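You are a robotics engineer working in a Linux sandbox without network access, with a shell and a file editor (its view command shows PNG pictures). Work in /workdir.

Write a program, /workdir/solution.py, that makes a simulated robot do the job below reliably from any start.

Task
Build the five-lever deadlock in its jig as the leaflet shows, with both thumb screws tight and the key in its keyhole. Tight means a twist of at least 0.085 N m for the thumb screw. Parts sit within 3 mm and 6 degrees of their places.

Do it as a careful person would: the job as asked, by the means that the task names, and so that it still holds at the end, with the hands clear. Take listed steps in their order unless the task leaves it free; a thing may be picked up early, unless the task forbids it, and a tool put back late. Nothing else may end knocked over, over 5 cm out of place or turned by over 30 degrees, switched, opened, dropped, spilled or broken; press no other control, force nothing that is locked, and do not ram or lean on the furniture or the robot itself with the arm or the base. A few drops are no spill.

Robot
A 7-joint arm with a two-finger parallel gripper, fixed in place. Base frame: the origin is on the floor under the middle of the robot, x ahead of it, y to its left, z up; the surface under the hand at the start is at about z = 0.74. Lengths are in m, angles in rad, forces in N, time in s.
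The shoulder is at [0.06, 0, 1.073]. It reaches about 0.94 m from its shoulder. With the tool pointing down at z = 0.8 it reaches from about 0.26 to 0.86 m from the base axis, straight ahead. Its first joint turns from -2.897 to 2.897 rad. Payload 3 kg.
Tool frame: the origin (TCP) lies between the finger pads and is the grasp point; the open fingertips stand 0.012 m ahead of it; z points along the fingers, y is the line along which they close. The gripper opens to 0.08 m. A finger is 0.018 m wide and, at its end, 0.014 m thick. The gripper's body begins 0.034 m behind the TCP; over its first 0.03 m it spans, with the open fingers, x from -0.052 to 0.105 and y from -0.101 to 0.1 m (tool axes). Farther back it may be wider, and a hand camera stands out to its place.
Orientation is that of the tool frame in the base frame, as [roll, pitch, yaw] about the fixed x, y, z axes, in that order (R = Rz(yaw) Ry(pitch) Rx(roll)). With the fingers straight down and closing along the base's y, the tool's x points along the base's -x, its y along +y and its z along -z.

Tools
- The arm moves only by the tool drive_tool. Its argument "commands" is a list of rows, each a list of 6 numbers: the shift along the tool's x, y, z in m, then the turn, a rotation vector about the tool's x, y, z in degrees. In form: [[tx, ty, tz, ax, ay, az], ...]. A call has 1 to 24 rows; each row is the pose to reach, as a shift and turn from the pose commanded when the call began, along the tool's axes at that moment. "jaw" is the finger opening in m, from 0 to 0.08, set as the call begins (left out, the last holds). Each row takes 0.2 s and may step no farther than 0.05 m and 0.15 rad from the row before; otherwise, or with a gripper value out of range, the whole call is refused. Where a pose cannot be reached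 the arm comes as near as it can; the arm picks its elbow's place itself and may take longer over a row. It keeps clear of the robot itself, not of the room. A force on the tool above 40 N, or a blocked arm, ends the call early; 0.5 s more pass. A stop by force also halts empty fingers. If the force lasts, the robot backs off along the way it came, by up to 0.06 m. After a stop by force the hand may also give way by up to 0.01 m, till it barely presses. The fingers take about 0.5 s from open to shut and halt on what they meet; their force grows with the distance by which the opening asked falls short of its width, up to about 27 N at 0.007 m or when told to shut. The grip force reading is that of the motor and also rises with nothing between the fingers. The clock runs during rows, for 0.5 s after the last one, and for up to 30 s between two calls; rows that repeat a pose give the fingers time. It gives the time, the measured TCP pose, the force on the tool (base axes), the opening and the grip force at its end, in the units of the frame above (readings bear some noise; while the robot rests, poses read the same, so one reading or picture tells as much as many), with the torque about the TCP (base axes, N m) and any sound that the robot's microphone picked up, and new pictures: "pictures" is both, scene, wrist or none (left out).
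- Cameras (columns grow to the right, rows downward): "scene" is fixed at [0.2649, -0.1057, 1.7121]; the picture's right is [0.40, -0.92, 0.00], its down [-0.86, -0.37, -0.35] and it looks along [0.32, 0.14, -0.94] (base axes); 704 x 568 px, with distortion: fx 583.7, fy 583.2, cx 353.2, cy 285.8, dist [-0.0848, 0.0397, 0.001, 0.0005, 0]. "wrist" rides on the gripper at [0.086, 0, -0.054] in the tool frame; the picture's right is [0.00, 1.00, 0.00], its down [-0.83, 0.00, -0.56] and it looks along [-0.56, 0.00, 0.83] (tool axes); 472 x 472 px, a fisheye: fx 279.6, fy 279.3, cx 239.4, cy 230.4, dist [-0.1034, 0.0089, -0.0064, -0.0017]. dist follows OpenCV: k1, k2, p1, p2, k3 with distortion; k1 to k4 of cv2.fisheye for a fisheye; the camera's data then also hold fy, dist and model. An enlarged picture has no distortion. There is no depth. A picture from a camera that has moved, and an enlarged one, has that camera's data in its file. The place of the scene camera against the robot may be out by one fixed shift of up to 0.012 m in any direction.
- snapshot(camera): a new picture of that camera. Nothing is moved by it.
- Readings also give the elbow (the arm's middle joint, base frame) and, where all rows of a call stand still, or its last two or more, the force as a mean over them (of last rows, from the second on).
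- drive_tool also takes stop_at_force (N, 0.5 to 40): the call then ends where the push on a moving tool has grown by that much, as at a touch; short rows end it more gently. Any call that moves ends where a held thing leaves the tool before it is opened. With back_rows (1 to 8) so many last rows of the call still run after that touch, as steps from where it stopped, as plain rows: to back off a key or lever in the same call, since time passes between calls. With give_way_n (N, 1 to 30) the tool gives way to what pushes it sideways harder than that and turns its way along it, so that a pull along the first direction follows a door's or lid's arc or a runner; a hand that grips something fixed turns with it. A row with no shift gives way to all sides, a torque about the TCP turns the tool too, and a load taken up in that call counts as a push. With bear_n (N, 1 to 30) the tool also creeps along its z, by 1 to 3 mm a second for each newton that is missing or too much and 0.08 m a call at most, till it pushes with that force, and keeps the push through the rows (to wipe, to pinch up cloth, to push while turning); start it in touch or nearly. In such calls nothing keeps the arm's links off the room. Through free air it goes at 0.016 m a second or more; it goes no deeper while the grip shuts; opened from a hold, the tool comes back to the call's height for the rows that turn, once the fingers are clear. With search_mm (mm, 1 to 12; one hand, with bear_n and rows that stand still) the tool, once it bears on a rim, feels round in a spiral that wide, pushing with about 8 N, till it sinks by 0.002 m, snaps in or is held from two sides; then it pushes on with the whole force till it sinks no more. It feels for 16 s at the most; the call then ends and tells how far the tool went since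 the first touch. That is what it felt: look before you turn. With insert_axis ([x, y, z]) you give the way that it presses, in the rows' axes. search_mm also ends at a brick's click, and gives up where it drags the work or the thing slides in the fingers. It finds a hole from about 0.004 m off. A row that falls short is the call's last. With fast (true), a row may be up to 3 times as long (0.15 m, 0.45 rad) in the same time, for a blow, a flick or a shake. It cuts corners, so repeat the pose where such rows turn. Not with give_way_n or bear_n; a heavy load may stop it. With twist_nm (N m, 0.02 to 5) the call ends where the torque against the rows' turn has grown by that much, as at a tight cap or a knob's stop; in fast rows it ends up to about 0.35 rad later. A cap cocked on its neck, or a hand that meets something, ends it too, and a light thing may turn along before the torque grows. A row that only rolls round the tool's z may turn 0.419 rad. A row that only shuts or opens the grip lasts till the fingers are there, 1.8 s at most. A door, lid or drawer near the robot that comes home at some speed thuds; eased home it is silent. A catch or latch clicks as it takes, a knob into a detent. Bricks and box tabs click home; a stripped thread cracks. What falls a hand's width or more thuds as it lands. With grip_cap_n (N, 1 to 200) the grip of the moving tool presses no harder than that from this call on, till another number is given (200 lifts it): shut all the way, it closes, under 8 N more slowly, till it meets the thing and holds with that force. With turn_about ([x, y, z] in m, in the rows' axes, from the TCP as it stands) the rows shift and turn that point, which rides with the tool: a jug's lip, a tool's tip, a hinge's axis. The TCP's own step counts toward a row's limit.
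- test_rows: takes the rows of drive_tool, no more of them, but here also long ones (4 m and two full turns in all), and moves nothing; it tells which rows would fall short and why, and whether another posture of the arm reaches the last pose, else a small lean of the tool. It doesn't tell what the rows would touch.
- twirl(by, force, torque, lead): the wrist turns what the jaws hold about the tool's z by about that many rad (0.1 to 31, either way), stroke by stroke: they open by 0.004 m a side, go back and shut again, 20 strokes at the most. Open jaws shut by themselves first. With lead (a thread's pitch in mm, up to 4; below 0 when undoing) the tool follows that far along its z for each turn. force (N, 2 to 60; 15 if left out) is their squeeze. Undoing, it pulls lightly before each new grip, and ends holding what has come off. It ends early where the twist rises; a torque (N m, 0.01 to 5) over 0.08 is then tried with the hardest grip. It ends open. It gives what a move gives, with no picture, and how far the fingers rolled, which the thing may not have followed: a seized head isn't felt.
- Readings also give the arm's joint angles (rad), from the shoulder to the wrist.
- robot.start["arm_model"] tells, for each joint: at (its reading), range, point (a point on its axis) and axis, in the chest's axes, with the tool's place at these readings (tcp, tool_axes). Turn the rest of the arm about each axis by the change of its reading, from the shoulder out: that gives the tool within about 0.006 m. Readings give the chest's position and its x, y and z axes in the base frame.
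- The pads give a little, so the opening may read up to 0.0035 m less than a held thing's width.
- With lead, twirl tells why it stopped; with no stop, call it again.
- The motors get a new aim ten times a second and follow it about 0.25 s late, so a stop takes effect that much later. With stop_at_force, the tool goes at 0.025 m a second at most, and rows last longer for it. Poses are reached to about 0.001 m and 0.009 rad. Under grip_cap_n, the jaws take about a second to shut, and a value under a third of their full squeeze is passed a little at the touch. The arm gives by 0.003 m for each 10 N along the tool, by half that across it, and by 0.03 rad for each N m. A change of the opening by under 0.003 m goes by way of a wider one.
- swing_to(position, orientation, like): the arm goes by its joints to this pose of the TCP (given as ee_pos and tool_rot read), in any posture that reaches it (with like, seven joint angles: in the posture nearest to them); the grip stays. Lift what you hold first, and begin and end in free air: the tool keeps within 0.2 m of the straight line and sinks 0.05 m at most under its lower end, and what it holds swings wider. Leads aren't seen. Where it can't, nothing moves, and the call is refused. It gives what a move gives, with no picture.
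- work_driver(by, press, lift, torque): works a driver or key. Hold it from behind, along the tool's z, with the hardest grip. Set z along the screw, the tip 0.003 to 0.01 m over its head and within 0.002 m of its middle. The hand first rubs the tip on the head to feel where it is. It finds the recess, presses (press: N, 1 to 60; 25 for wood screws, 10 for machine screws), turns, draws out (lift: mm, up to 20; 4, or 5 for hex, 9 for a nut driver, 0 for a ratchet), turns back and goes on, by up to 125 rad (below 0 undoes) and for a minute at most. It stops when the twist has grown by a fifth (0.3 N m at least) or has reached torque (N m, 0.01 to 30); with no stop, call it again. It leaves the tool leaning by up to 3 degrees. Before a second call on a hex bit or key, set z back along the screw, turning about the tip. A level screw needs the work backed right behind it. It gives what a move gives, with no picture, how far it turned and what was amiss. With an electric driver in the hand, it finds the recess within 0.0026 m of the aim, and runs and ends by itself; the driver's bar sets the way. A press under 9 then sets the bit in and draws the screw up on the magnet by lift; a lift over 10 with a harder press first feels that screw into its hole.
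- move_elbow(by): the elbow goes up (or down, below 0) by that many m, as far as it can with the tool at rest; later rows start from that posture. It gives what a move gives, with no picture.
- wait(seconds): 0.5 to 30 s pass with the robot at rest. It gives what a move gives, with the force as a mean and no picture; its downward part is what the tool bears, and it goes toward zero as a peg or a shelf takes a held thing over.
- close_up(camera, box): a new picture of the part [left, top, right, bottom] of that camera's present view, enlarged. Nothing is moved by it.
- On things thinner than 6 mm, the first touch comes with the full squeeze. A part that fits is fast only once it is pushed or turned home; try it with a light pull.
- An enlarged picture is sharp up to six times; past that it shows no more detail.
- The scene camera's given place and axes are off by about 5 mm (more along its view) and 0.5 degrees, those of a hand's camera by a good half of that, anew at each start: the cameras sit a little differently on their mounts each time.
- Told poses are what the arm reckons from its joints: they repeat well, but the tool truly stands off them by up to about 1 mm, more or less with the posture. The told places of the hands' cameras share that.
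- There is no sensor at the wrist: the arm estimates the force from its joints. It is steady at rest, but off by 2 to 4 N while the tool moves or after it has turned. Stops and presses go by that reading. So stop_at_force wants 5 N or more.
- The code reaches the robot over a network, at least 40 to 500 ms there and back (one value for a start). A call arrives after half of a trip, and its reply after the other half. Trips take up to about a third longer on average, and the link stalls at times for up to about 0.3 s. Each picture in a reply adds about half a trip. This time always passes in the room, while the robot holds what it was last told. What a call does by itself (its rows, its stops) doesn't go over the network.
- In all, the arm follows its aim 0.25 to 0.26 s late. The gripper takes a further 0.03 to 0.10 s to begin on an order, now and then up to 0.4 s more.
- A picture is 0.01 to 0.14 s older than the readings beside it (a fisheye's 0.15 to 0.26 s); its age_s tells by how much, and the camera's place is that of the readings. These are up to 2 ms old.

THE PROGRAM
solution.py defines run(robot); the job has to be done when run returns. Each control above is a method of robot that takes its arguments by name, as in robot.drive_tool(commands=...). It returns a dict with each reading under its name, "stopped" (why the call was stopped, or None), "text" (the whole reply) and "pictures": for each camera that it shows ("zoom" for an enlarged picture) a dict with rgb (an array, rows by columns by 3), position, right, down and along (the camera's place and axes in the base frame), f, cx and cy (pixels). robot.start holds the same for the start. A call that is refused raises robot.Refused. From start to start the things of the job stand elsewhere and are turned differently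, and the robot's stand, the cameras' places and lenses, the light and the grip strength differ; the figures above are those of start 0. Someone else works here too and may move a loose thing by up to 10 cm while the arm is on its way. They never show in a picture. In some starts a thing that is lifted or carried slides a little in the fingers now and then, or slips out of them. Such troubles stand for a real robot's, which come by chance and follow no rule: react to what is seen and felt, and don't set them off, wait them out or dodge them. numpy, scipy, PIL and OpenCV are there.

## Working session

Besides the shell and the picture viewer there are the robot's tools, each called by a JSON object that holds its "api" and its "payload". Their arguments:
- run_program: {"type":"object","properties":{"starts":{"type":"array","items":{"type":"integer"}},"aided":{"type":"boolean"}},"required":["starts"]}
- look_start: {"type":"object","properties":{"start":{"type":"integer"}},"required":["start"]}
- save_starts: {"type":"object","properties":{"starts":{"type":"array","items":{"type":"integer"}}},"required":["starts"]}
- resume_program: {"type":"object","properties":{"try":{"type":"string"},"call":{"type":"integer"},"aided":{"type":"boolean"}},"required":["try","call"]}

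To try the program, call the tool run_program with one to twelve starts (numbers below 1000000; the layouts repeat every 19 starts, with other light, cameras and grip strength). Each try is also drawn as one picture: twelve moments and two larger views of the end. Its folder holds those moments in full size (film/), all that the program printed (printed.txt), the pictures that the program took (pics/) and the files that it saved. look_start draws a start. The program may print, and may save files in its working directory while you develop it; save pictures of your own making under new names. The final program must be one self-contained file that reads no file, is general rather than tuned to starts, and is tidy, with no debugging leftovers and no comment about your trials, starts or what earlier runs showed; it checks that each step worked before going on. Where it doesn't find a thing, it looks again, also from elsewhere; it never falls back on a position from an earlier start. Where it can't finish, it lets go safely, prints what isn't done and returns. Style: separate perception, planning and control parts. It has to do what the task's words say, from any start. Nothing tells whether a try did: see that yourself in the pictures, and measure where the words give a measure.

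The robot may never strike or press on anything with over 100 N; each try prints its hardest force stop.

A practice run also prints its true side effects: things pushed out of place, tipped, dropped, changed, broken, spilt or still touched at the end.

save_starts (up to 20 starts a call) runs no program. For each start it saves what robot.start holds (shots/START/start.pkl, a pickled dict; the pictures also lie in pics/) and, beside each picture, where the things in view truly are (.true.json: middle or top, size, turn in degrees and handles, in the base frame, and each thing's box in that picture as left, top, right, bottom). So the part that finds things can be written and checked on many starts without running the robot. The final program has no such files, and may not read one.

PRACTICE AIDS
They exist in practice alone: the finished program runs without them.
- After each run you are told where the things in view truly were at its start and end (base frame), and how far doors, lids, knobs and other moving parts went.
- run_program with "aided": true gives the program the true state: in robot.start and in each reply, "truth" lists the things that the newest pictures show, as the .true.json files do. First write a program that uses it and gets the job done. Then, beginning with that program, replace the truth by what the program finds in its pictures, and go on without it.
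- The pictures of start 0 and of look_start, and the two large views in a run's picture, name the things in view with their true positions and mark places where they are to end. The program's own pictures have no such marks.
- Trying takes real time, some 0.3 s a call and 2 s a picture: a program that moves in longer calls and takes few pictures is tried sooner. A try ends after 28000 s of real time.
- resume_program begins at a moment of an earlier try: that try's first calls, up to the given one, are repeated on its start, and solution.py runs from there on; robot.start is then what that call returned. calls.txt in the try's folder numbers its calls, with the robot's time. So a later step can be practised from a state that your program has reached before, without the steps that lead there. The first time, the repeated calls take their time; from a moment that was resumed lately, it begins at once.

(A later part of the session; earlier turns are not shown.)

```bash
cd /workdir && cat src/a_head.py src/b_shapes.py
```

```text
"""Builds the five-lever deadlock in its jig.

The file has five parts: geometry, the shapes of the things, perception,
planning and control, followed by the job that ties them together.
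Lengths are in mm and poses are 4 x 4 matrices; only Arm speaks in metres.
"""
from contextlib import suppress
from dataclasses import dataclass
from functools import cached_property, lru_cache
from itertools import product

import cv2
import numpy as np
from scipy.spatial.transform import Rotation

# =============================================================================
# Geometry
# =============================================================================

EX, EY, EZ = np.eye(3)


def unit(v):
    return v / np.maximum(np.linalg.norm(v, axis=-1, keepdims=True), 1e-12)


def dot(a, b):
    return np.einsum("...i,...i->...", a, b)


def frame(rotation, position=(0, 0, 0)):
    pose = np.eye(4)
    pose[:3, :3], pose[:3, 3] = rotation, position
    return pose


def shift(x=0.0, y=0.0, z=0.0):
    return frame(np.eye(3), (x, y, z))


def turn(axis, degrees):
    return frame(cv2.Rodrigues(np.asarray(axis, float) * np.radians(degrees))[0])


def inverse(pose):
    return frame(pose[:3, :3].T, -pose[:3, :3].T @ pose[:3, 3])


def apply(pose, points):
    return np.asarray(points) @ pose[:3, :3].T + pose[:3, 3]


def nudged(pose, step):
    """The pose shifted by step[:3] and turned about its own origin by step[3:]."""
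    rotation = cv2.Rodrigues(np.array(step[3:], float))[0]
    return frame(rotation @ pose[:3, :3], pose[:3, 3] + step[:3])


def step_between(start, end):
    """The step for which nudged(start, step) is end."""
    rotation = Rotation.from_matrix(end[:3, :3] @ start[:3, :3].T)
    return np.r_[end[:3, 3] - start[:3, 3], rotation.as_rotvec()]


def separation(a, b):
    """How far two poses are apart, in mm and in degrees."""
    step = step_between(a, b)
    return np.linalg.norm(step[:3]), np.degrees(np.linalg.norm(step[3:]))


def angle(a, b):
    return np.degrees(np.arccos(np.clip(dot(unit(a), unit(b)), -1, 1)))


def heading(v):
    return np.degrees(np.arctan2(v[1], v[0]))


def wrap(degrees):
    return (degrees + 180) % 360 - 180


def swing(a, b):
    """The smallest turn that brings direction a onto direction b."""
    axis = np.cross(a, b)
    if np.linalg.norm(axis) < 1e-6:
        axis = np.cross(a, EX if abs(a[0]) < 0.7 else EY)
    return turn(unit(axis), angle(a, b))


def near_box(points, corners, margin):
    return ((points > corners.min(0) - margin) & (points < corners.max(0) + margin)).all(1)


def circle(x, y, diameter, corners=24):
    t = np.arange(corners) * 2 * np.pi / corners
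    return np.c_[x + diameter / 2 * np.cos(t), y + diameter / 2 * np.sin(t)]


def rectangle(x0, x1, y0, y1, radius=0.0):
    """Anticlockwise from the corner (x1, y1); a rounded corner has two facets."""
    corners = [(x1 - radius, y1 - radius), (x0 + radius, y1 - radius),
               (x0 + radius, y0 + radius), (x1 - radius, y0 + radius)]
    if not radius:
        return corners
    return [(x + radius * np.cos(t), y + radius * np.sin(t))
            for k, (x, y) in enumerate(corners) for t in np.radians(90 * k + np.array([0, 45, 90]))]


class Prism:
    """An outline with holes, drawn out from z0 to z1; top is the outline at z1 if it tapers."""

    BORDER = 4.0

    def __init__(self, outline, z0, z1, material, holes=(), top=None, pose=np.eye(4)):
        self.z0, self.z1, self.material, self.pose = z0, z1, material, pose
        self.to_local = inverse(pose)
        self.rings = []
        for k, ring in enumerate([outline, *holes]):
            low = np.array(ring, float)
            high = np.array(top, float) if top is not None and k == 0 else low
            if (cv2.contourArea(low.astype("f4"), oriented=True) > 0) != (k == 0):
                low, high = low[::-1], high[::-1]
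            self.rings.append((low, high))

    @cached_property
    def _field(self):
        """Signed distance to the outline on a grid, with the grid's corner and pitch."""
        rings = [(low + high) / 2 for low, high in self.rings]
        corner = rings[0].min(0) - self.BORDER
        extent = rings[0].max(0) + self.BORDER - corner
        pitch = max(0.08, extent.max() / 900)
        mask = np.zeros((np.ceil(extent / pitch).astype(int) + 1)[::-1], np.uint8)
        cv2.fillPoly(mask, [np.round((r - corner) / pitch).astype(np.int32) for r in rings], 1)
        outside, inside = (cv2.distanceTransform(m, cv2.DIST_L2, 5) for m in (1 - mask, mask))
        return (outside - np.maximum(inside - 1, 0)) * pitch, corner, pitch

    def _outline_distance(self, xy):
        grid, corner, pitch = self._field
        cell = (xy - corner) / pitch + 0.5
        column = np.clip(cell[..., 0], 0, grid.shape[1] - 1)
        row = np.clip(cell[..., 1], 0, grid.shape[0] - 1)
        beyond = np.hypot(cell[..., 0] - column, cell[..., 1] - row) * pitch
        return grid[row.astype(int), column.astype(int)] + beyond

    def distance(self, points):
        local = apply(self.to_local, points)
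        across = self._outline_distance(local[..., :2])
        along = np.maximum(self.z0 - local[..., 2], local[..., 2] - self.z1)
        return np.where((across > 0) & (along > 0), np.hypot(across, along), np.maximum(across, along))

    def hides(self, points, eye, margin=0.0):
        """Which of the points this prism hides from the eye."""
        grid, corner, pitch = self._field
        start = apply(self.to_local, points)
        ray = apply(self.to_local, eye) - start + 1e-9
        low = np.r_[corner + self.BORDER, self.z0] - margin
        high = np.r_[corner + np.array(grid.shape[::-1]) * pitch - self.BORDER, self.z1] + margin
        a, b = (low - start) / ray, (high - start) / ray
        enter = np.maximum(np.minimum(a, b).max(1), 0)
        leave = np.minimum(np.maximum(a, b).min(1), 1)
        hidden = leave > enter
        if hidden.any():
            t = np.linspace(enter[hidden], leave[hidden], 16, axis=1)[..., None]
            path = start[hidden, None, :2] + t * ray[hidden, None, :2]
            hidden[hidden] = self._outline_distance(path).min(1) < margin
        return hidden

    def edges(self):
        """Rows of start, end and the normals of the two faces that meet there."""
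        rows = []
        for low, high in self.rings:
            low, high = np.c_[low, np.full(len(low), self.z0)], np.c_[high, np.full(len(low), self.z1)]
            side = unit(np.cross(np.roll(low, -1, 0) - low, high - low))
            up = np.tile(EZ, (len(low), 1))
            rows.append(np.stack([high, np.roll(high, -1, 0), up, side], 1))
            if self.z1 - self.z0 > 0.5:
                rows.append(np.stack([low, np.roll(low, -1, 0), -up, side], 1))
                rows.append(np.stack([low, high, np.roll(side, 1, 0), side], 1))
        rows = np.concatenate(rows) @ self.pose[:3, :3].T
        rows[:, :2] += self.pose[:3, 3]
        return rows

    @cached_property
    def corners(self):
        return np.unique(self.edges()[:, 0].round(2), axis=0)

    def skin(self, spacing):
        """Points spread over the faces, and the normals there."""
        outline = self.rings[0][1]
        counts = np.ceil(np.ptp(outline, axis=0) / spacing).astype(int)
        axes = [np.linspace(a, b, 2 * n + 1)[1::2] for a, b, n in zip(outline.min(0), outline.max(0), counts)]
        flat = np.stack(np.meshgrid(*axes), -1).reshape(-1, 2)
        flat = flat[self._outline_distance(flat) < -0.3]
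        rows = [(*xy, z, 0, 0, sign) for z, sign in ((self.z0, -1), (self.z1, 1)) for xy in flat]
        levels = np.linspace(0, 1, 2 * int(np.ceil((self.z1 - self.z0 - 0.5) / spacing)) + 1)[1::2]
        for (low, high), level in product(self.rings, levels):
            ring = low + level * (high - low)
            run = np.roll(ring, -1, 0) - ring
            ends = np.cumsum(np.linalg.norm(run, axis=1))
            for s in np.arange(spacing / 2, ends[-1], spacing):
                k = np.searchsorted(ends, s)
                way = unit(run[k])
                xy = ring[k] + run[k] - way * (ends[k] - s)
                rows.append((*xy, self.z0 + level * (self.z1 - self.z0), way[1], -way[0], 0))
        rows = np.array(rows, float).reshape(-1, 6)
        return apply(self.pose, rows[:, :3]), rows[:, 3:] @ self.pose[:3, :3].T


def block(x0, x1, y0, y1, z0, z1, material="plain"):
    return Prism(rectangle(x0, x1, y0, y1), z0, z1, material)


def rod(x, y, diameter, z0, z1, material, top=None, bore=None):
    return Prism(circle(x, y, diameter), z0, z1, material,
                 holes=[circle(x, y, bore)] if bore else (), top=circle(x, y, top) if top else None)


class Table:
    """Equally long arrays, one row for each sample; indexing picks rows."""

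    def __init__(self, **columns):
        self.__dict__.update(columns)

    def __getitem__(self, rows):
        return Table(**{name: column[rows] for name, column in self.__dict__.items()})

    def __len__(self):
        return len(self.point)

    def thinned(self, most):
        return self if len(self) <= most else self[np.linspace(0, len(self) - 1, most).astype(int)]


class Shape:
    """A rigid thing made of prisms."""

    def __init__(self, *prisms, spacing=1.0):
        self.prisms, self.spacing = prisms, spacing

    def distance(self, points, enough):
        near = [(prism, points[near_box(points, prism.corners, enough)]) for prism in self.prisms if len(points)]
        return min([enough, *[prism.distance(some).min() for prism, some in near if len(some)]])

    def hides(self, points, eye, margin=0.0):
        hidden = np.zeros(len(points), bool)
        for prism in self.prisms:
            if prism.z1 - prism.z0 > 0.5:
                hidden |= prism.hides(points, eye, margin)
        return hidden

    @cached_property
    def corners(self):
        return np.concatenate([prism.corners for prism in self.prisms])

    @cached_property
    def middle(self):
        return (self.corners.min(0) + self.corners.max(0)) / 2

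    @cached_property
    def radius(self):
        return np.linalg.norm(self.corners - self.middle, axis=1).max()

    @cached_property
    def hull(self):
        """Points that stand for the whole surface in tests for room."""
        return np.concatenate([self.corners, self.edges.point[::3], self.skin.point[::2]])

    def _buried(self, points, owner):
        return np.any([(prism.distance(points) < 0) & (owner != k) for k, prism in enumerate(self.prisms)], axis=0)

    @cached_property
    def edges(self):
        """Samples along the edges. normals: of the two faces; ways: where these faces lead."""
        rows = [prism.edges() for prism in self.prisms]
        owner = np.concatenate([np.full(len(r), k) for k, r in enumerate(rows)])
        rows = np.concatenate(rows)
        length = np.linalg.norm(rows[:, 1] - rows[:, 0], axis=1)
        count = np.maximum(np.round(length / self.spacing), 1).astype(int)
        source = np.repeat(np.arange(len(rows)), count)
        share = np.concatenate([(np.arange(n) + 0.5) / n for n in count])
        start, end, first, second = rows[source].transpose(1, 0, 2)
        owner = owner[source]
        point, tangent = start + share[:, None] * (end - start), unit(end - start)
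        sharp = dot(first, second) < 0.64
        printed = np.array([p.z1 - p.z0 <= 0.5 for p in self.prisms])[owner]
        covered = [self._buried(point + 0.35 * unit(way), owner) & ~printed
                   for way in (first - second, second - first, first + second)]
        filled = np.sum(covered, axis=0)
        hollow = sharp & (filled == 2) & covered[2]
        first = np.where((hollow & covered[0])[:, None], -first, first)
        second = np.where((hollow & covered[1])[:, None], -second, second)
        normals = np.stack([first, second], 1)
        ways = np.cross(tangent[:, None], normals)
        ways *= (np.sign(dot(ways, normals[:, ::-1])) * np.where(hollow, 1, -1)[:, None])[..., None]
        normals[printed, 1] = normals[printed, 0]
        material = np.array([p.material for p in self.prisms])[owner]
        samples = Table(point=point, tangent=tangent, normals=normals, ways=ways, sharp=sharp, material=material)
        return samples[np.where(sharp, (filled == 0) | hollow, ~covered[2])]

    @cached_property
    def skin(self):
        """Samples on the faces that lie open."""
        parts = [prism.skin(2.5 * self.spacing) for prism in self.prisms]
        owner = np.concatenate([np.full(len(p), k) for k, (p, _) in enumerate(parts)])
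        point, normal = (np.concatenate(column) for column in zip(*parts))
        material = np.array([p.material for p in self.prisms])[owner]
        covered = self._buried(point + 0.02 * normal, owner) | self._buried(point + 0.3 * normal, owner)
        return Table(point=point, normal=normal, material=material)[~covered]

    def edges_seen_from(self, eye, most):
        """The edge samples that show from there; way points into the face that shows best."""
        edges = self.edges
        facing = dot(edges.normals, unit(eye - edges.point)[:, None])
        shown = np.where(edges.sharp, facing.max(1) > 0.05, facing[:, 0] * facing[:, 1] < 0)
        rows = np.flatnonzero(shown & (edges.material != "plain"))
        rows = rows[np.linspace(0, len(rows) - 1, min(len(rows), most * 3 // 2)).astype(int)]
        edges, facing = edges[rows], facing[rows]
        outward = unit(edges.normals.sum(1))
        best = edges.ways[np.arange(len(rows)), facing.argmax(1)]
        edges.way = np.where(edges.sharp[:, None], best, -outward)
        edges.lifted = edges.point + 0.3 * outward
        edges.rim = facing.min(1) < 0
        return edges[~self.hides(edges.lifted, eye)]

    def skin_seen_from(self, eye, most):
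        facing = dot(self.skin.normal, unit(eye - self.skin.point)) > 0.25
        skin = self.skin[facing & (self.skin.material != "plain")].thinned(most * 3 // 2)
        return skin[~self.hides(skin.point + 0.3 * skin.normal, eye)]


@dataclass(eq=False, frozen=True)
class Thing:
    """A shape at a pose."""

    shape: Shape
    pose: np.ndarray

    @property
    def middle(self):
        return apply(self.pose, self.shape.middle)

    @property
    def bottom(self):
        return self.box[0][2]

    @property
    def tilt(self):
        return angle(self.pose[:3, 2], EZ)

    @cached_property
    def box(self):
        corners = apply(self.pose, self.shape.corners)
        return corners.min(0), corners.max(0)

    def distance(self, points, enough):
        """How near the points come to this thing, counted up to enough."""
        local = apply(inverse(self.pose), points)
        return self.shape.distance(local[near_box(local, self.shape.corners, enough)], enough)

    def clearance(self, other, enough):
        """The same for the surface of another thing."""
        if np.max([self.box[0] - other.box[1], other.box[0] - self.box[1]]) > enough:
            return enough
        return self.distance(apply(other.pose, other.shape.hull), enough)

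    def hides(self, points, eye, margin):
        back = inverse(self.pose)
        return self.shape.hides(apply(back, points), apply(back, eye), margin)


# =============================================================================
# Shapes
# =============================================================================

ALONG_X = frame([[0, 0, 1], [1, 0, 0], [0, 1, 0]])    # outline in (y, z), drawn out along x
ALONG_Y = frame([[1, 0, 0], [0, 0, -1], [0, 1, 0]])   # outline in (x, z), drawn out along -y

# Places in the case, whose origin is the middle of its underside.
WALL_TOP, FLOOR_TOP, PIN_TOP = 21.0, 2.5, 26.0
PIVOT, DOWEL, KEYHOLE = (-26.0, 6.0), (41.0, 22.5), (0.0, -17.5)
SCREW_HOLES = (-41.0, 22.0), (41.0, -21.0)
TAIL_THICKNESS, LEVER_THICKNESS = 3.0, 2.4


def walls(half_length):
    """The outline of the walls of case or keep, with the bolt's gap toward +x."""
    inner = half_length - 2.5
    return np.array([(half_length, 16.7), *rectangle(-half_length, half_length, -30, 30, 2.6),
                     (half_length, -4.7), (inner, -4.7), *rectangle(-inner, inner, -27.5, 27.5)[::-1],
                     (inner, 16.7)])


def pin(x, y, diameter, foot, top, point):
    return rod(x, y, diameter, foot, top - 3.1, "steel"), rod(x, y, diameter, top - 3.1, top, "steel", top=point)


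def lever(colour, belly, depth, neck):
    """belly: half lengths of the cut in the lever's side; neck: where the gate's two pockets join."""
    cut = [(26 - belly[0], -12), (26 - belly[1], 0.65 * depth - 12), (26, depth - 12),
           (26 + belly[1], 0.65 * depth - 12), (26 + belly[0], -12)]
    spring = [(29.2, 12), (49.05, 14.95), (48.9, 16.2), (22, 12.45), (22, 12)]
    outline = [(50, 12), *spring, *LEVER_NOSE, *cut, (50, -12)]
    gate = [(25, -2.75), (30.5, -2.75), (30.5, neck - 1.95), (35.25, neck - 1.95), (35.25, -2.75), (40.75, -2.75),
            (40.75, 5.15), (35.25, 5.15), (35.25, neck + 1.95), (30.5, neck + 1.95), (30.5, 5.15), (25, 5.15)]
    return Shape(Prism(outline, 0, LEVER_THICKNESS, "brass", [circle(0, 0, 6.35), gate]),
                 Prism(rectangle(5.5, 20, -10, 10, 2.2), LEVER_THICKNESS, LEVER_THICKNESS + 0.1, colour),
                 spacing=0.7)


LEVER_NOSE = [(6, 12), *circle(0, 0, 16, 12)[4:9], (6, -12)]
LEVERS = {"red": lever("red", (7.85, 5.3), 2.7, 1.02), "white": lever("white", (4.0, 1.6), 0.8, -0.4),
          "blue": lever("blue", (10.85, 6.2), 4.45, 2.4), "black": lever("black", (6.2, 4.6), 1.8, 0.31),
          "green": lever("green", (9.3, 5.8), 3.5, 1.68)}
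SPACER = Shape(Prism([(50, 12), *LEVER_NOSE, (50, -12)], 0, LEVER_THICKNESS, "steel",
                     [circle(0, 0, 6.4), circle(38, 0, 5.4)]), spacing=0.7)
CASE = Shape(Prism(rectangle(-50, 50, -30, 30, 2.6), 0, FLOOR_TOP, "black", [circle(*KEYHOLE, 7.2)]),
             Prism(walls(50), FLOOR_TOP, WALL_TOP, "black"),
             *[rod(x, y, 10, FLOOR_TOP, 20.8, "black", bore=5.4) for x, y in SCREW_HOLES],
             *pin(*PIVOT, 5.6, FLOOR_TOP, PIN_TOP, 3), *pin(*DOWEL, 5.6, FLOOR_TOP, PIN_TOP, 3))
KEEP = Shape(Prism(rectangle(-11, 11, -30, 30, 2.6), 0, FLOOR_TOP, "black"),
             Prism(walls(11) * (-1, 1), FLOOR_TOP, WALL_TOP, "black"))
BOLT = Shape(Prism([(15, 10), *rectangle(-50, 50, -10, 10, 1.5)[3:9], (-21.5, -10), (-20, -6), (-12, -6),
                    (-10.4, -10), (15, -10)], 0, TAIL_THICKNESS, "brass", [rectangle(-45.25, -34, -3.25, 3.25)]),
             block(15, 50, -10, 10, 0, 15.5, "brass"), *pin(-4, 0, 4, TAIL_THICKNESS, 17.6, 2))
COVER = Shape(Prism(rectangle(-50, 50, -30, 30, 2.5), 0, 2, "steel",
                    [*[circle(x, y, 5.8) for x, y in SCREW_HOLES], circle(*PIVOT, 6.4), circle(*DOWEL, 6.4),
                     [*np.roll(circle(*KEYHOLE, 7), 4, 0)[:21], (-1.9, -26.9), (1.9, -26.9)]]))
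SCREW = Shape(rod(0, 0, 3.3, 0, 0.9, "brass", top=5), rod(0, 0, 5, 0.9, 11, "brass"),
              rod(0, 0, 14, 11, 21, "brass"), spacing=0.5)
KEY = Shape(rod(0, 0, 6, 0, 48, "chrome"), rod(0, 0, 8.8, 25, 27.6, "chrome"),
            block(-1.4, 1.4, -8.5, 0, 2.3, 18.3, "chrome"),
            Prism(circle(0, 60, 26, 32), -2, 2, "chrome", [circle(0, 60, 13)], pose=ALONG_X), spacing=0.7)

# The work station. Its origin is where the case sits in the jig; x points to the keep, y to the leaflet.
BENCH_HEIGHT = 740.0
BENCH_TOP, TRAY_TOP, RAIL_TOP, REST_TOP = -10.0, -2.0, 5.0, 8.0
KEY_HOLDER = (239.0, 130.0)
SCREW_HOLDERS = (143.7, 127.0), (185.7, 127.0)
LEVER_RESTS = list(product((155.6, 231.6), (-42, 20, 82)))
RAILS = [block(*bounds, 0, RAIL_TOP) for bounds in ((-54, 82, 31, 34), (-54, 82, -34, -31), (-54, -51, -31, 31),
                                                    (79, 82, -31, 31), (51, 55, -31, -7), (51, 55, 19, 31))]
JIG = Shape(block(-68.7, 96.7, -51.8, 51.8, BENCH_TOP, 0, "slate"), block(-17.07, 45.07, 38.4, 47.5, 0.3, 0.4, "white"),
            *[rod(x, y, 7.1, 0, 0.3, "steel") for x in (-62.1, 90.1) for y in (-45, 45)], *RAILS)
TRAYS = Shape(block(-247.5, -84.5, -86, 150, BENCH_TOP, TRAY_TOP, "wood"),
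              block(113, 276, -86, 150, BENCH_TOP, TRAY_TOP, "wood"),
              block(-221.5, -146, 88.5, 117.5, TRAY_TOP, REST_TOP, "black"),
              *[block(x - 20, x + 20, y - 5.35, y + 5.35, TRAY_TOP, REST_TOP, "black") for x, y in LEVER_RESTS],
              *[rod(x, y, 13, TRAY_TOP, 9.6, "black", bore=6) for x, y in SCREW_HOLDERS],
              Prism(rectangle(230, 248, 115, 139), TRAY_TOP, 18, "black", [rectangle(235, 243, 120, 134)]),
              spacing=3)
STATION = Shape(*JIG.prisms[:2], *TRAYS.prisms[:2], spacing=3)
BENCH = Shape(block(-800, 800, -350, 500, -90, BENCH_TOP))
TENT = np.array([(0, 0), (192, 0), (150, 262)])
LEAFLET = Shape(Prism(TENT, -210, 210, "paper", pose=ALONG_X), spacing=8)
NEIGHBOURS = Shape(block(-600, -284, -62, 105, BENCH_TOP, 0), block(-600, -305, -45, 70, 0, 35),
                   block(-420, -355, 45, 67, 0, 66),
                   block(308, 600, -225, -65, BENCH_TOP, 18), block(390, 600, -225, -65, 0, 43),
                   Prism(TENT + (190, BENCH_TOP), -750, -310, "plain", pose=ALONG_X),
                   Prism(TENT + (28, BENCH_TOP), 340.5, 750, "plain", pose=ALONG_X))

# The hand, in the tool frame.
FINGERTIP, PAD_HALF_WIDTH = 12.0, 8.8
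PALM = Shape(Prism([(-20, -36), (20, -36), (32, -95), (32, -130), (-32, -130), (-32, -95)], -101, 101, "plain",
                   pose=ALONG_Y))
HAND = Shape(*PALM.prisms, block(-52, -20, -17, 17, -80, -34), block(66, 105, -15, 15, -80, -37),
             block(20, 80, -6, 6, -102, -62), rod(0, 0, 92, -300, -100, "plain"), spacing=3)
WRIST = Shape(rod(0, 0, 120, -60, 60, "plain"), spacing=6)
OPEN_PADS = Shape(*[block(-8.77, 8.77, *sorted((side * inner, side * outer)), top, end, material) for side in (1, -1)
                    for inner, outer, top, end, material in ((41, 42, -5.9, 9.45, "plain"),
                                                             (42, 49.8, -5.9, 9.45, "black"),
                                                             (48.5, 54.5, -7, -5.9, "plain"))], spacing=0.3)


@lru_cache(maxsize=None)
def fingers(gap):
    pad = np.array([(0, FINGERTIP), (14.5, FINGERTIP), (14.5, -6), (0, -6)])
    shank = np.array([(8, 1), (14.5, 1), (27, -20), (27, -36), (14, -36)])
    return Shape(*[Prism((profile + (gap / 2, 0)) * (side, 1), -half, half, "plain", pose=ALONG_X)
                   for profile, half in ((pad, PAD_HALF_WIDTH), (shank, 10)) for side in (1, -1)], spacing=0.8)


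@dataclass(eq=False)
class Pinch:
    """A way to hold a part: the pads close along axis on point, and their tips reach depth below it.

    tilts turn the hand about that axis, skews put one finger lower than the other.
    Only a final pinch leaves room to put the part in the lock.
    """

    point: tuple
    axis: np.ndarray
    width: float
    depth: float
    tilts: tuple = (0,)
    skews: tuple = (0,)
    final: bool = True


@dataclass(eq=False)
class Part:
    """A part of the lock. attitudes are the ways it usually lies about, tumbles those after a fall.

    seat is its pose in the built lock. It meets its guides by entry above that, and may be let go by fall above it.
    """

    name: str
    shape: Shape
    seat: np.ndarray
    entry: float
    fall: float
    attitudes: list
    tumbles: list
    pinches: list

    @property
    def round(self):
        return self.shape is SCREW


def turns(axis, *degrees):
    return [turn(axis, d) for d in degrees]


def tilts(most, step):
    return tuple(range(-most, most + 1, step))


def plate(name, shape, layer):
    height = FLOOR_TOP + TAIL_THICKNESS + layer * LEVER_THICKNESS
    return Part(
        name, shape, shift(*PIVOT, height), PIN_TOP - height, PIN_TOP - 1.4 - height,
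        turns(EX, 0, 35, -35), turns(EY, 30, -30) + turns(EX, 75, -75, *[180] * (shape is not SPACER)),
        [*[Pinch((x, 0, 1.2), EY, 24, depth, tilts(24, 4)) for depth in (2.7, 1.5) for x in (13, 10)],
         *[Pinch((21, 0, 1.2), EX, 58, depth, ANY_TILT, final=False) for depth in (7, 5, 3, 1.5)],
         *[Pinch((21, y / 2, 1.2), unit((58, y, 0)), 59.2, depth, ANY_TILT, final=False)
           for depth in (4, 1.5) for y in (-12, 12)],
         *[Pinch((10, 0, 1.2), EY, 24, depth, ANY_TILT, final=False) for depth in (7, 5, 1.5)],
         *[Pinch((x, 0, 1.2), EY, 24, 1.5, tilts(40, 5), tilts(30, 5), False) for x in (13, 42)],
         Pinch((21, 0, 1.2), EX, 58, 1.5, tilts(40, 5), tilts(15, 3), False)])


ANY_TILT = tilts(180, 5)
UPRIGHT = turns(EX, 0)
LOCK_CASE = Part(
    "lock case", CASE, shift(), RAIL_TOP, 2, UPRIGHT, turns(EX, 25, -25),
    [Pinch((x, 0, 15), EY, 60, 7, tilts(30, 10)) for x in (0, 18, -18)])
BOLT_KEEP = Part(
    "bolt keep", KEEP, shift(67), RAIL_TOP, 2, UPRIGHT, turns(EY, 90, -90, 180),
    [Pinch((0, 0, 15), EY, 60, 7, tilts(30, 10)), Pinch((0, 0, 10.5), EY, 60, 5, ANY_TILT, final=False),
     Pinch((0, -17, 15), EX, 22, 7, tilts(30, 10), final=False)])
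DEAD_BOLT = Part(
    "dead bolt", BOLT, shift(16, PIVOT[1], FLOOR_TOP), PIN_TOP - FLOOR_TOP, 12.5,
    turns(EX, 0, 35, -35), turns(EX, 90, -90, 180),
    [Pinch((38.5, 0, 13), EY, 20, 3, tilts(10, 5)),
     *[Pinch((x, 0, 8), EY, 20, 2, tilts(40, 10), tilts(20, 10), False) for x in (24, 40)],
     *[Pinch((-4, 0, 11), axis[:3, 0], 4, 4, tilts(40, 10), final=False) for axis in turns(EZ, *range(0, 180, 15))]])
STACK = [plate(f"{colour} lever", shape, layer) for layer, (colour, shape) in enumerate(LEVERS.items())]
SPACER_PLATE = plate("spacer plate", SPACER, len(STACK))
COVER_PLATE = Part(
    "cover plate", COVER, shift(z=WALL_TOP), PIN_TOP - WALL_TOP, 3.4, UPRIGHT, turns(EX, 25, -25),
    [*[Pinch((x, 0, 1), EY, 60, depth, tilts(15, 5)) for depth in (2.6, 3.2, 1.3) for x in (0, 12, -12)],
     *[Pinch((x, 0, 1), EY, 60, depth, tilts(45, 5), tilts(8, 2), False)
       for x in (0, 20, -20, 40, -40) for depth in (4.5, 3, 1.3)]])
THUMB_SCREWS = [Part(
    f"thumb screw {k + 1}", SCREW, shift(*hole, WALL_TOP - 9), 11, 8.5, turns(EX, 0, 90, 180), [],
    [Pinch((0, 0, 17), EY, 14, 5), *[Pinch((0, 0, 18.5), EY, 14, depth, ANY_TILT) for depth in (6.3, 5, 4)],
     Pinch((0, 0, 14), EY, 14, 5, ANY_TILT, final=False)])
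    for k, hole in enumerate(SCREW_HOLES)]
LEVER_KEY = Part(
    "key", KEY, shift(*KEYHOLE), WALL_TOP + 2, 3, UPRIGHT, turns(EY, 90, -90),
    [Pinch((0, 0, 64), EX, 4, 8, tilts(20, 5)), *[Pinch((0, 0, 60), EY, 26, depth, ANY_TILT) for depth in (5, 3)]])

LEAFLET_ORDER = [LOCK_CASE, BOLT_KEEP, DEAD_BOLT, *STACK, SPACER_PLATE, COVER_PLATE, *THUMB_SCREWS, LEVER_KEY]
EASIEST_TO_SEE_FIRST = [LOCK_CASE, COVER_PLATE, *STACK[::2], *STACK[1::2], DEAD_BOLT, SPACER_PLATE, BOLT_KEEP,
                        *THUMB_SCREWS, LEVER_KEY]
```

```bash
cd /workdir && cat src/c_see.py
```

```text
# =============================================================================
# Perception
# =============================================================================


def ramp(value, zero, one):
    return np.clip((value - zero) / (one - zero), 0, 1)


def sample(image, pixels):
    """The image read between its pixels; pixels has two axes before the last."""
    pixels = pixels.astype("f4")
    return cv2.remap(image, pixels[..., 0], pixels[..., 1], cv2.INTER_LINEAR, borderMode=cv2.BORDER_REPLICATE)


def camera_pose(picture):
    axes = np.column_stack([picture["right"], picture["down"], picture["along"]])
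    return frame(Rotation.from_matrix(axes).as_matrix(), 1000 * np.asarray(picture["position"]))


# Colours as multiples of the bench's: ranges of log(red / green), log(blue / green) and brightness.
COLOURS = {
    "bench": [((-0.04, 0.04), (-0.05, 0.05), (0.2, 9))],
    "wood": [((0.25, 0.45), (-0.36, -0.08), (0.2, 1.6))],
    "slate": [((-0.08, 0.045), (0.1, 0.27), (0.3, 1.4))],
    "brass": [((0.05, 0.7), (-9, -0.39), (0.15, 9)), ((0.05, 0.29), (-9, -0.04), (1.45, 9))],
    "steel": [((0.05, 0.18), (0.03, 0.19), (0.62, 9))],
    "paper": [((0.06, 0.2), (0.0, 0.19), (0.62, 9))],
    "chrome": [((0.04, 0.27), (-0.2, 0.14), (0.3, 9))],
    "white": [((0.06, 0.2), (0.0, 0.17), (0.95, 9))],
    "black": [((0.04, 0.22), (0.02, 0.25), (-1, 0.72)), ((-0.2, 0.22), (-0.12, 0.3), (-1, 0.24))],
    "red": [((0.65, 9), (-0.25, 0.3), (0.3, 9))],
    "green": [((-9, -0.2), (-0.7, -0.1), (0.3, 9))],
    "blue": [((-9, -0.2), (0.3, 9), (0.3, 9))],
}


def likeness(material, colour):
    """How much a colour, given as a multiple of the bench's, looks like the material (0 to 1)."""
    red, green, blue = np.moveaxis(np.log(colour + 0.05), -1, 0)
    measures = (red - green, 0.03), (blue - green, 0.04), (colour.max(-1), 0.1)
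    return np.max([np.min([ramp(np.minimum(value - low, high - value), -soft, soft)
                           for (value, soft), (low, high) in zip(measures, ranges)], axis=0)
                   for ranges in COLOURS[material]], axis=0)


def bench_colour(rgb):
    """The commonest green of a wide picture."""
    pixels = cv2.blur(np.asarray(rgb, "f4"), (5, 5))[::4, ::4].reshape(-1, 3) + 1
    tint = np.log(pixels[:, [0, 2]] / pixels[:, 1:2])
    green = tint.sum(1) <= min(-0.12, np.percentile(tint.sum(1), 50))
    if green.sum() < 50:
        return np.median(pixels, axis=0)
    counts, *bounds = np.histogram2d(*tint[green].T, 60, [(-0.7, 0.5)] * 2)
    peak = np.unravel_index(cv2.GaussianBlur(counts, (3, 3), 0).argmax(), counts.shape)
    mode = [bound[k] + 0.01 for bound, k in zip(bounds, peak)]
    return np.median(pixels[np.abs(tint - mode).max(1) < 0.04], axis=0)


class View:
    """An undistorted picture, where its camera and the tool stood, and the parts of the hand that were in the way."""

    def __init__(self, picture, pose, bench_colour=1.0, tool=None, hand=()):
        self.rgb = cv2.GaussianBlur(np.asarray(picture["rgb"], "f4"), (0, 0), 0.8)
        self.focus, self.centre = picture["f"], np.array([picture["cx"], picture["cy"]]) - 0.5
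        self.pose, self.bench_colour, self.tool, self.hand = pose, bench_colour, tool, hand

    @property
    def eye(self):
        return self.pose[:3, 3]

    @cached_property
    def colour(self):
        return (self.rgb / self.bench_colour).astype("f4")

    @cached_property
    def gradient(self):
        """Colour slopes along columns and rows, in multiples of what grain alone gives."""
        slopes = [cv2.Sobel(self.rgb, cv2.CV_32F, dx, 1 - dx, scale=1 / 8) for dx in (1, 0)]
        grain = np.percentile(np.linalg.norm(slopes[0][::3, ::3], axis=2), 35)
        floor = 0.25 + 1.6 * grain + 0.004 * self.rgb.mean(2, keepdims=True)
        return [(slope / floor).astype("f4") for slope in slopes]

    def project(self, points):
        local = apply(inverse(self.pose), points)
        return local[..., :2] / np.maximum(local[..., 2:], 1) * self.focus + self.centre

    def scale(self, points):
        """Pixels per mm at these points."""
        return self.focus / np.maximum(dot(points - self.eye, self.pose[:3, 2]), 1)

    def border(self, pixels):
        """How far inside the picture these pixels are."""
        return np.minimum(pixels, np.array(self.rgb.shape[1::-1]) - 1 - pixels).min(-1)

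    def without(self, things):
        """The picture's colours with the hand and these things painted over in the bench's colour."""
        colour = self.colour.copy()
        for thing in (*things, *self.hand):
            for prism in thing.shape.prisms:
                corners = np.clip(self.project(apply(thing.pose, prism.corners)), -2e4, 2e4)
                cv2.fillConvexPoly(colour, cv2.convexHull(corners.astype(np.int32)), (1, 1, 1))
        return colour

    def shows(self, points, others=()):
        """Which points are in the picture and hidden neither by the hand nor by the other things."""
        shown = self.border(self.project(points)) > 2
        for thing, margin in [*zip(self.hand, [1.0] * len(self.hand)), *zip(others, [0.0] * len(others))]:
            if shown.any():
                ahead = points[shown] + (0 if margin else 3) * unit(self.eye - points[shown])
                shown[shown] = ~thing.hides(ahead, self.eye, margin)
        return shown

    def agreement(self, materials, pixels):
        """The likeness of each row of pixels to the material of that row."""
        colours = sample(self.colour, pixels)
        result = np.zeros(pixels.shape[:2])
        for material in set(materials):
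            result[materials == material] = likeness(material, colours[materials == material])
        return result


class EdgeScan:
    """The picture edges found on short lines across the edges of a thing, up to reach mm to each side."""

    BINS = 81
    CAMERA_PLAY = 0.3

    def __init__(self, thing, views, others, reach, most):
        self.offsets = np.linspace(-reach, reach, self.BINS)
        self.views = views
        scans = [self._scan(thing, view, others, most) for view in views]
        self.sight = np.concatenate([np.full(len(scan[0]), k) for k, scan in enumerate(scans)])
        self.point, self.across, self.blur, self.nearest, self.weight = map(np.concatenate, zip(*scans))

    def __len__(self):
        return len(self.point)

    def _scan(self, thing, view, others, most):
        edges = thing.shape.edges_seen_from(apply(inverse(thing.pose), view.eye), most)
        edges = edges[view.shows(apply(thing.pose, edges.lifted), others)].thinned(most)
        point = apply(thing.pose, edges.point)
        if not len(point):
            return point, point, np.zeros(0), np.zeros((0, self.BINS)), np.zeros((0, self.BINS))
        tangent, way = edges.tangent @ thing.pose[:3, :3].T, edges.way @ thing.pose[:3, :3].T
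        across = unit(np.cross(tangent, point - view.eye))
        across *= np.where(dot(across, way) > 0, -1, 1)[:, None]
        line = view.project(point[:, None] + self.offsets[:, None] * across[:, None])
        along = unit(view.project(point + 0.05 * tangent) - view.project(point))[:, None]
        normal = along[..., ::-1] * (1, -1)
        normal *= np.sign(dot(normal, line[:, -1:] - line[:, :1]))[..., None]
        dx, dy = (sum(sample(slope, line + k * along) for k in (-1.5, 0, 1.5)) / 3 for slope in view.gradient)
        steep, askew = (np.linalg.norm(dx * d[..., :1] + dy * d[..., 1:], axis=2) for d in (normal, along))
        strength = np.maximum(steep - 1.5 * askew, 0) ** 2
        weight = 0.8 * strength / (1 + strength) + 0.2 * strength / (25 + strength)
        weight *= 0.35 + 0.65 * view.agreement(edges.material, line - 2.2 * normal)
        return point, across, np.maximum(0.25, 0.9 / view.scale(point)), *self._nearest_peaks(steep, weight)

    def _nearest_peaks(self, steep, weight):
        before, after = np.roll(steep, 1, 1), np.roll(steep, -1, 1)
        peak = (steep > before) & (steep >= after) & (weight > 0.2)
        peak[:, [0, -1]] = False
        fraction = np.clip(0.5 * (before - after) / np.minimum(before - 2 * steep + after, -1e-6), -1, 1)
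        place = self.offsets + fraction * (self.offsets[1] - self.offsets[0])
        bins = np.arange(self.BINS)
        left = np.maximum.accumulate(np.where(peak, bins, -1000), 1)
        right = np.minimum.accumulate(np.where(peak, bins, 1000)[:, ::-1], 1)[:, ::-1]
        chosen = np.clip(np.where(bins - left <= right - bins, left, right), 0, self.BINS - 1)
        return np.take_along_axis(place, chosen, 1), np.take_along_axis(weight * peak, chosen, 1)

    def slopes(self, anchor):
        """How far each sample moves across its edge for shifts and turns along the anchor's axes."""
        across = self.across @ anchor[:3, :3]
        return np.c_[across, np.cross(apply(inverse(anchor), self.point), across)]

    def camera_slopes(self):
        """The same for shifts and turns of each view's camera."""
        return [-self.slopes(view.pose) * (self.sight == k)[:, None] for k, view in enumerate(self.views)]

    def misses(self, moves):
        """For samples moved that far: the way to the nearest picture edge, and that edge's weight."""
        bins = (moves - self.offsets[0]) / (self.offsets[1] - self.offsets[0]) + 0.5
        cells = np.clip(bins, 0, self.BINS - 1).astype(int) + self.BINS * np.arange(len(self))
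        return self.nearest.ravel()[cells] - moves, self.weight.ravel()[cells]

    def support(self, moves):
        miss, weight = self.misses(moves)
        return weight * np.exp(-0.5 * (miss / np.maximum(self.blur, self.offsets[-1] / 10)) ** 2)

    def solve(self, slopes, state, starts, loose):
        """The change of the unknowns that fits best, and the share of the samples that bears it out.

        The unknowns are counted in standard deviations and now stand at state. The cameras of the
        first loose views may stand a little off their told places.
        """
        reach, unknowns = self.offsets[-1], len(state)
        slopes = np.hstack([slopes, *[self.CAMERA_PLAY * s[:, :2] for s in self.camera_slopes()[:loose]]])
        state = np.r_[state, np.zeros(2 * loose)]
        spread = np.minimum(1, 0.3 * reach / np.maximum(np.sqrt((slopes ** 2).mean(0)), 1e-9))
        change = np.random.default_rng(0).normal(size=(starts, len(state))) * spread
        change[0] = 0
        for share in np.geomspace(0.3, 0.06, 7):
            moves = change @ slopes.T
            miss, weight = self.misses(moves)
            tolerance = np.maximum(self.blur, share * reach)
            weight = weight / (1 + (miss / tolerance) ** 2) ** 2 * 150 / (len(self) * tolerance ** 2)
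            normal = (weight[:, None] * slopes.T) @ slopes + np.eye(len(state))
            change = np.linalg.solve(normal, ((weight * (miss + moves)) @ slopes - state)[..., None])[..., 0]
        support = self.support(change @ slopes.T).mean(1)
        best = np.argmax(support - 0.003 * ((state + change) ** 2).sum(1))
        return change[best, :unknowns], support[best]


def slack(shifts, turns):
    """Standard deviations of a pose, from three in mm and three in degrees."""
    return np.r_[shifts, np.radians(turns)]


def moved(pose, anchor, step):
    """The pose after a step along and about the anchor's axes."""
    return anchor @ nudged(np.eye(4), step) @ inverse(anchor) @ pose


@dataclass(eq=False, frozen=True)
class Sighting(Thing):
    """A fitted pose, with the shares of the shape's edges and faces that the pictures bear out."""

    edges: float = 0.0
    faces: float = 0.0

    @property
    def quality(self):
        return self.edges * ramp(self.faces, 0.1, 0.7)

    def levelled(self):
        pose = shift(*self.middle) @ swing(self.pose[:3, 2], EZ) @ shift(*-self.middle) @ self.pose
        return Sighting(self.shape, pose, self.edges, self.faces)


def face_agreement(thing, views, others):
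    """The share of the visible faces that has the right colour, for the material that does worst."""
    materials, values = [], []
    for view in views:
        skin = thing.shape.skin_seen_from(apply(inverse(thing.pose), view.eye), 150)
        skin = skin[view.shows(apply(thing.pose, skin.point), others)]
        if len(skin):
            materials += list(skin.material)
            values += list(view.agreement(skin.material, view.project(apply(thing.pose, skin.point))[:, None])[:, 0])
    materials, values = np.array(materials), np.array(values)
    return min((values[materials == m].mean() for m in set(materials) if np.mean(materials == m) > 0.1), default=0.0)


def fit(shape, pose, views, others, deviation, reach, anchor=None):
    """The pose near the given one at which the shape's edges lie on those of the pictures."""
    anchor = shift(*apply(pose, shape.middle)) if anchor is None else anchor
    state, thing = np.zeros(6), Thing(shape, pose)
    loose = len(views) if np.ptp([view.eye for view in views], axis=0).max() > 1 else 0
    for length, starts in ((reach, 48), (max(reach / 2, 1.5), 16), (1.5, 4)):
        scan = EdgeScan(thing, views, others, length, 220)
        if len(scan) < 25:
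            return Sighting(shape, pose)
        slopes = scan.slopes(anchor @ shift(*(state * deviation)[:3])) * deviation
        change, support = scan.solve(slopes, state, starts, loose)
        state += change
        thing = Thing(shape, moved(pose, anchor, state * deviation))
    return Sighting(shape, thing.pose, support, face_agreement(thing, views, others))


def best_of(sightings):
    return max(sightings, key=lambda sighting: sighting.quality, default=None)


def find_pads(views):
    """How far the open pads are seen to stand off the tool frame; None if they cannot be made out."""
    tool = views[0].tool
    found = best_of(fit(OPEN_PADS, tool @ shift(x, y), views, (), slack((4, 4, 4), (0.1, 0.1, 0.1)), 5, tool)
                    for x, y in product((0, -6, 6), (0, -3, 3, -6, 6)))
    return (inverse(tool) @ found.pose)[:3, 3] if found.quality > 0.45 else None


def find_jig(view, rough):
    """The jig's pose, from one that may be out by some centimetres."""
    starts = [rough @ shift(x, y) for x, y in product((0, -11, 11, -22, 22), repeat=2)]
    return best_of(fit(JIG, start, [view], (), slack((6, 6, 2), (0.01, 0.01, 2)), 10) for start in starts).pose


def calibrate(jig_pose, views):
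    """Fits the jig together with the correction that the hand camera's pose needs in all these views."""
    deviation = np.r_[slack((6, 6, 4), (0.1, 0.1, 2)), slack((2.5, 2.5, 5), (0.3, 0.3, 0.3))]
    state, jig, cameras = np.zeros(12), Thing(JIG, jig_pose), [view.pose for view in views]
    for reach, starts in ((9, 200), (6, 100), (3, 40), (1.5, 10), (1.5, 1)):
        scan = EdgeScan(jig, views, (), reach, 250)
        slopes = np.c_[scan.slopes(jig.pose), sum(scan.camera_slopes())] * deviation
        change, support = scan.solve(slopes, state, starts, 0)
        state += change
        jig = Thing(JIG, moved(jig_pose, jig_pose, (state * deviation)[:6]))
        correction = nudged(np.eye(4), (state * deviation)[6:])
        for view, camera in zip(views, cameras):
            view.pose = camera @ correction
    return Sighting(JIG, jig.pose, support, face_agreement(jig, views, ())), correction


class Chart:
    """What some views show of a level rectangle, as if seen from straight above."""

    def __init__(self, views, plane, half_size, ignored=()):
        self.views, self.plane, self.half_size = views, plane, np.array(half_size, float)
        self.pictures = [view.without(ignored) for view in views]

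    def colours(self, height, pitch):
        x, y = np.meshgrid(*[np.arange(-half, half, pitch) for half in self.half_size])
        points = apply(self.plane, np.stack([x, y, np.full_like(x, height)], -1))
        colours, best = np.ones(points.shape, "f4"), np.zeros(x.shape)
        for view, picture in zip(self.views, self.pictures):
            pixels = view.project(points)
            border = view.border(pixels)
            better = border > best
            colours[better], best[better] = sample(picture, pixels)[better], border[better]
        return colours

    def views_of(self, point, radius):
        """The view that shows this place best, and the next one if it shows enough of it."""
        margins = {view: view.border(view.project(point)) / view.scale(point) for view in self.views}
        best, *others = sorted(margins, key=margins.get, reverse=True)
        return [best] + [view for view in others if margins[view] > 0.7 * radius][:2]

    def guesses(self, shape, attitude, yaws, count):
        """The poses in this attitude at which the shape's colours are met best."""
        pitch = np.clip(shape.radius / 24, 1.3, 6)
        skin = shape.skin_seen_from(1e4 * attitude[2, :3], 4000)
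        points = apply(attitude, skin.point - shape.middle)
        lift = -apply(attitude, shape.corners - shape.middle)[:, 2].min()
        colours = self.colours(lift + points[:, 2].mean(), pitch)
        names, counts = np.unique(skin.material, return_counts=True)
        maps = {names[k]: likeness(names[k], colours).astype("f4")
                for k in np.argsort(-counts) if counts[k] > 0.1 * len(skin)}
        scores = np.array([self._match(maps, skin.material, apply(turn(EZ, yaw), points) / pitch) for yaw in yaws])
        poses = []
        while len(poses) < count and scores.max() > 0.2:
            k, row, column = np.unravel_index(scores.argmax(), scores.shape)
            place = np.array([column, row]) * pitch - self.half_size
            poses.append(self.plane @ shift(*place, lift) @ turn(EZ, yaws[k]) @ attitude @ shift(*-shape.middle))
            scores[abs(wrap(yaws - yaws[k])) < 50, max(row - 9, 0):row + 10, max(column - 9, 0):column + 10] = 0
        return poses

    @staticmethod
    def _match(maps, materials, cells):
        """For each place: how well every material is met, while the main one ends at the outline."""
        half = int(np.abs(cells[:, :2]).max()) + 7
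        columns, rows = np.round(cells[:, :2] + half).astype(int).T
        kernels = {name: np.zeros((2 * half + 1,) * 2, "f4") for name in maps}
        for name, kernel in kernels.items():
            np.add.at(kernel, (rows[materials == name], columns[materials == name]), 1 / np.sum(materials == name))
        gap = cv2.distanceTransform((sum(kernels.values()) == 0).astype(np.uint8), cv2.DIST_L2, 3)
        ring = (gap > 2.5) & (gap < 5.5)
        kernels[next(iter(maps))] -= 0.7 * ring / ring.sum()
        return np.min([cv2.filter2D(maps[name], -1, kernels[name], borderType=cv2.BORDER_CONSTANT)
                       for name in maps], axis=0)


def find_station(view):
    """The pose of the work station, by the jig between its two trays; None if it is not in the picture."""
    chart = Chart([view], shift(300, 0, BENCH_HEIGHT), (800, 1100))
    guesses = chart.guesses(STATION, np.eye(4), np.arange(0, 360, 5), 2)
    found = best_of(fit(STATION, pose, [view], (), slack((12, 12, 0.1), (0.01, 0.01, 3)), 25) for pose in guesses)
    return found.pose if found and found.quality > 0.25 else None


def find_leaflet(views, station):
    """The leaflet stands somewhere behind the jig; it is found by the lower margin of its sheet."""
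    chart = Chart(views, station @ shift(0, 230, BENCH_TOP), (480, 130))
    margin = Shape(block(-210, 210, 0, 20, 0, 1, "paper"), block(-210, 210, -15, 0, 0, 1, "bench"), spacing=2)
    guesses = chart.guesses(margin, np.eye(4), np.arange(-20, 21, 2), 2)
    found = max((fit(LEAFLET, pose, views, (), slack((15, 6, 0.1), (0.01, 0.01, 2)), 20) for pose in guesses),
                key=lambda sighting: sighting.edges, default=None)
    return found if found and found.edges > 0.3 else None


def along_ray(shape, pose, views, others):
    """The pose, slid along the first view's line of sight to where the other views agree with it best."""
    ray = unit(views[0].eye - apply(pose, shape.middle))
    slides = np.arange(-36, 37, 6)
    scores = np.array([face_agreement(Thing(shape, shift(*slide * ray) @ pose), views[1:], others) for slide in slides])
    best = np.flatnonzero(scores >= scores.max() - 0.05)
    return shift(*slides[best[len(best) // 2]] * ray) @ pose


def search(part, chart, others, hints=(), tumbled=False):
    """The best sighting that does not hang in the air, from the hinted poses and those that the chart suggests."""
    shape, loose = part.shape, slack((5, 5, 8), (7, 7, 8))

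    def views_of(pose):
        return chart.views_of(apply(pose, shape.middle), shape.radius)

    found = [fit(shape, pose, views_of(pose), others, loose, 7) for pose in hints]
    for attitude in part.attitudes + (part.tumbles if tumbled else []):
        yaws = np.arange(0, 360, 360 if part.round and abs(attitude[2, 2]) > 0.99 else 12)
        for pose in chart.guesses(shape, attitude, yaws, 3):
            views = views_of(pose)
            sighting = fit(shape, pose, views[:1], others if len(views) == 1 else (), loose, 7)
            if len(views) == 1:
                found.append(sighting)
            elif sighting.quality > 0.25:
                found.append(fit(shape, along_ray(shape, sighting.pose, views, ()), views, others, loose, 7))
    grounded = [sighting for sighting in found if any(other.clearance(sighting, 5) < 5 for other in others)]
    return best_of(grounded) or best_of(found) or Sighting(shape, np.eye(4))


def find_in_hand(held, view, others):
    """The held thing as the view shows it, in the tool frame. It can only slide and turn in the plane of the pads."""
    pose, anchor = view.tool @ held.pose, view.tool @ shift(z=FINGERTIP - 2)
    snug = slack((2, 0.7, 1.5), (0.7, 4, 0.7))
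    found = fit(held.shape, pose, [view], others, snug, 4, anchor)
    if found.edges < 0.5:
        starts = [anchor @ shift(x) @ turn(EY, pitch) @ inverse(anchor) @ pose
                  for x, pitch in product((0, -6, 6), (0, -10, 10, -24, 24))]
        rough = [fit(held.shape, start, [view], others, 2 * snug, 6, anchor) for start in starts]
        found = max(found, *rough, key=lambda sighting: sighting.edges + 0.05 * (sighting is found))
    return Sighting(held.shape, inverse(view.tool) @ found.pose, found.edges, found.faces)
```

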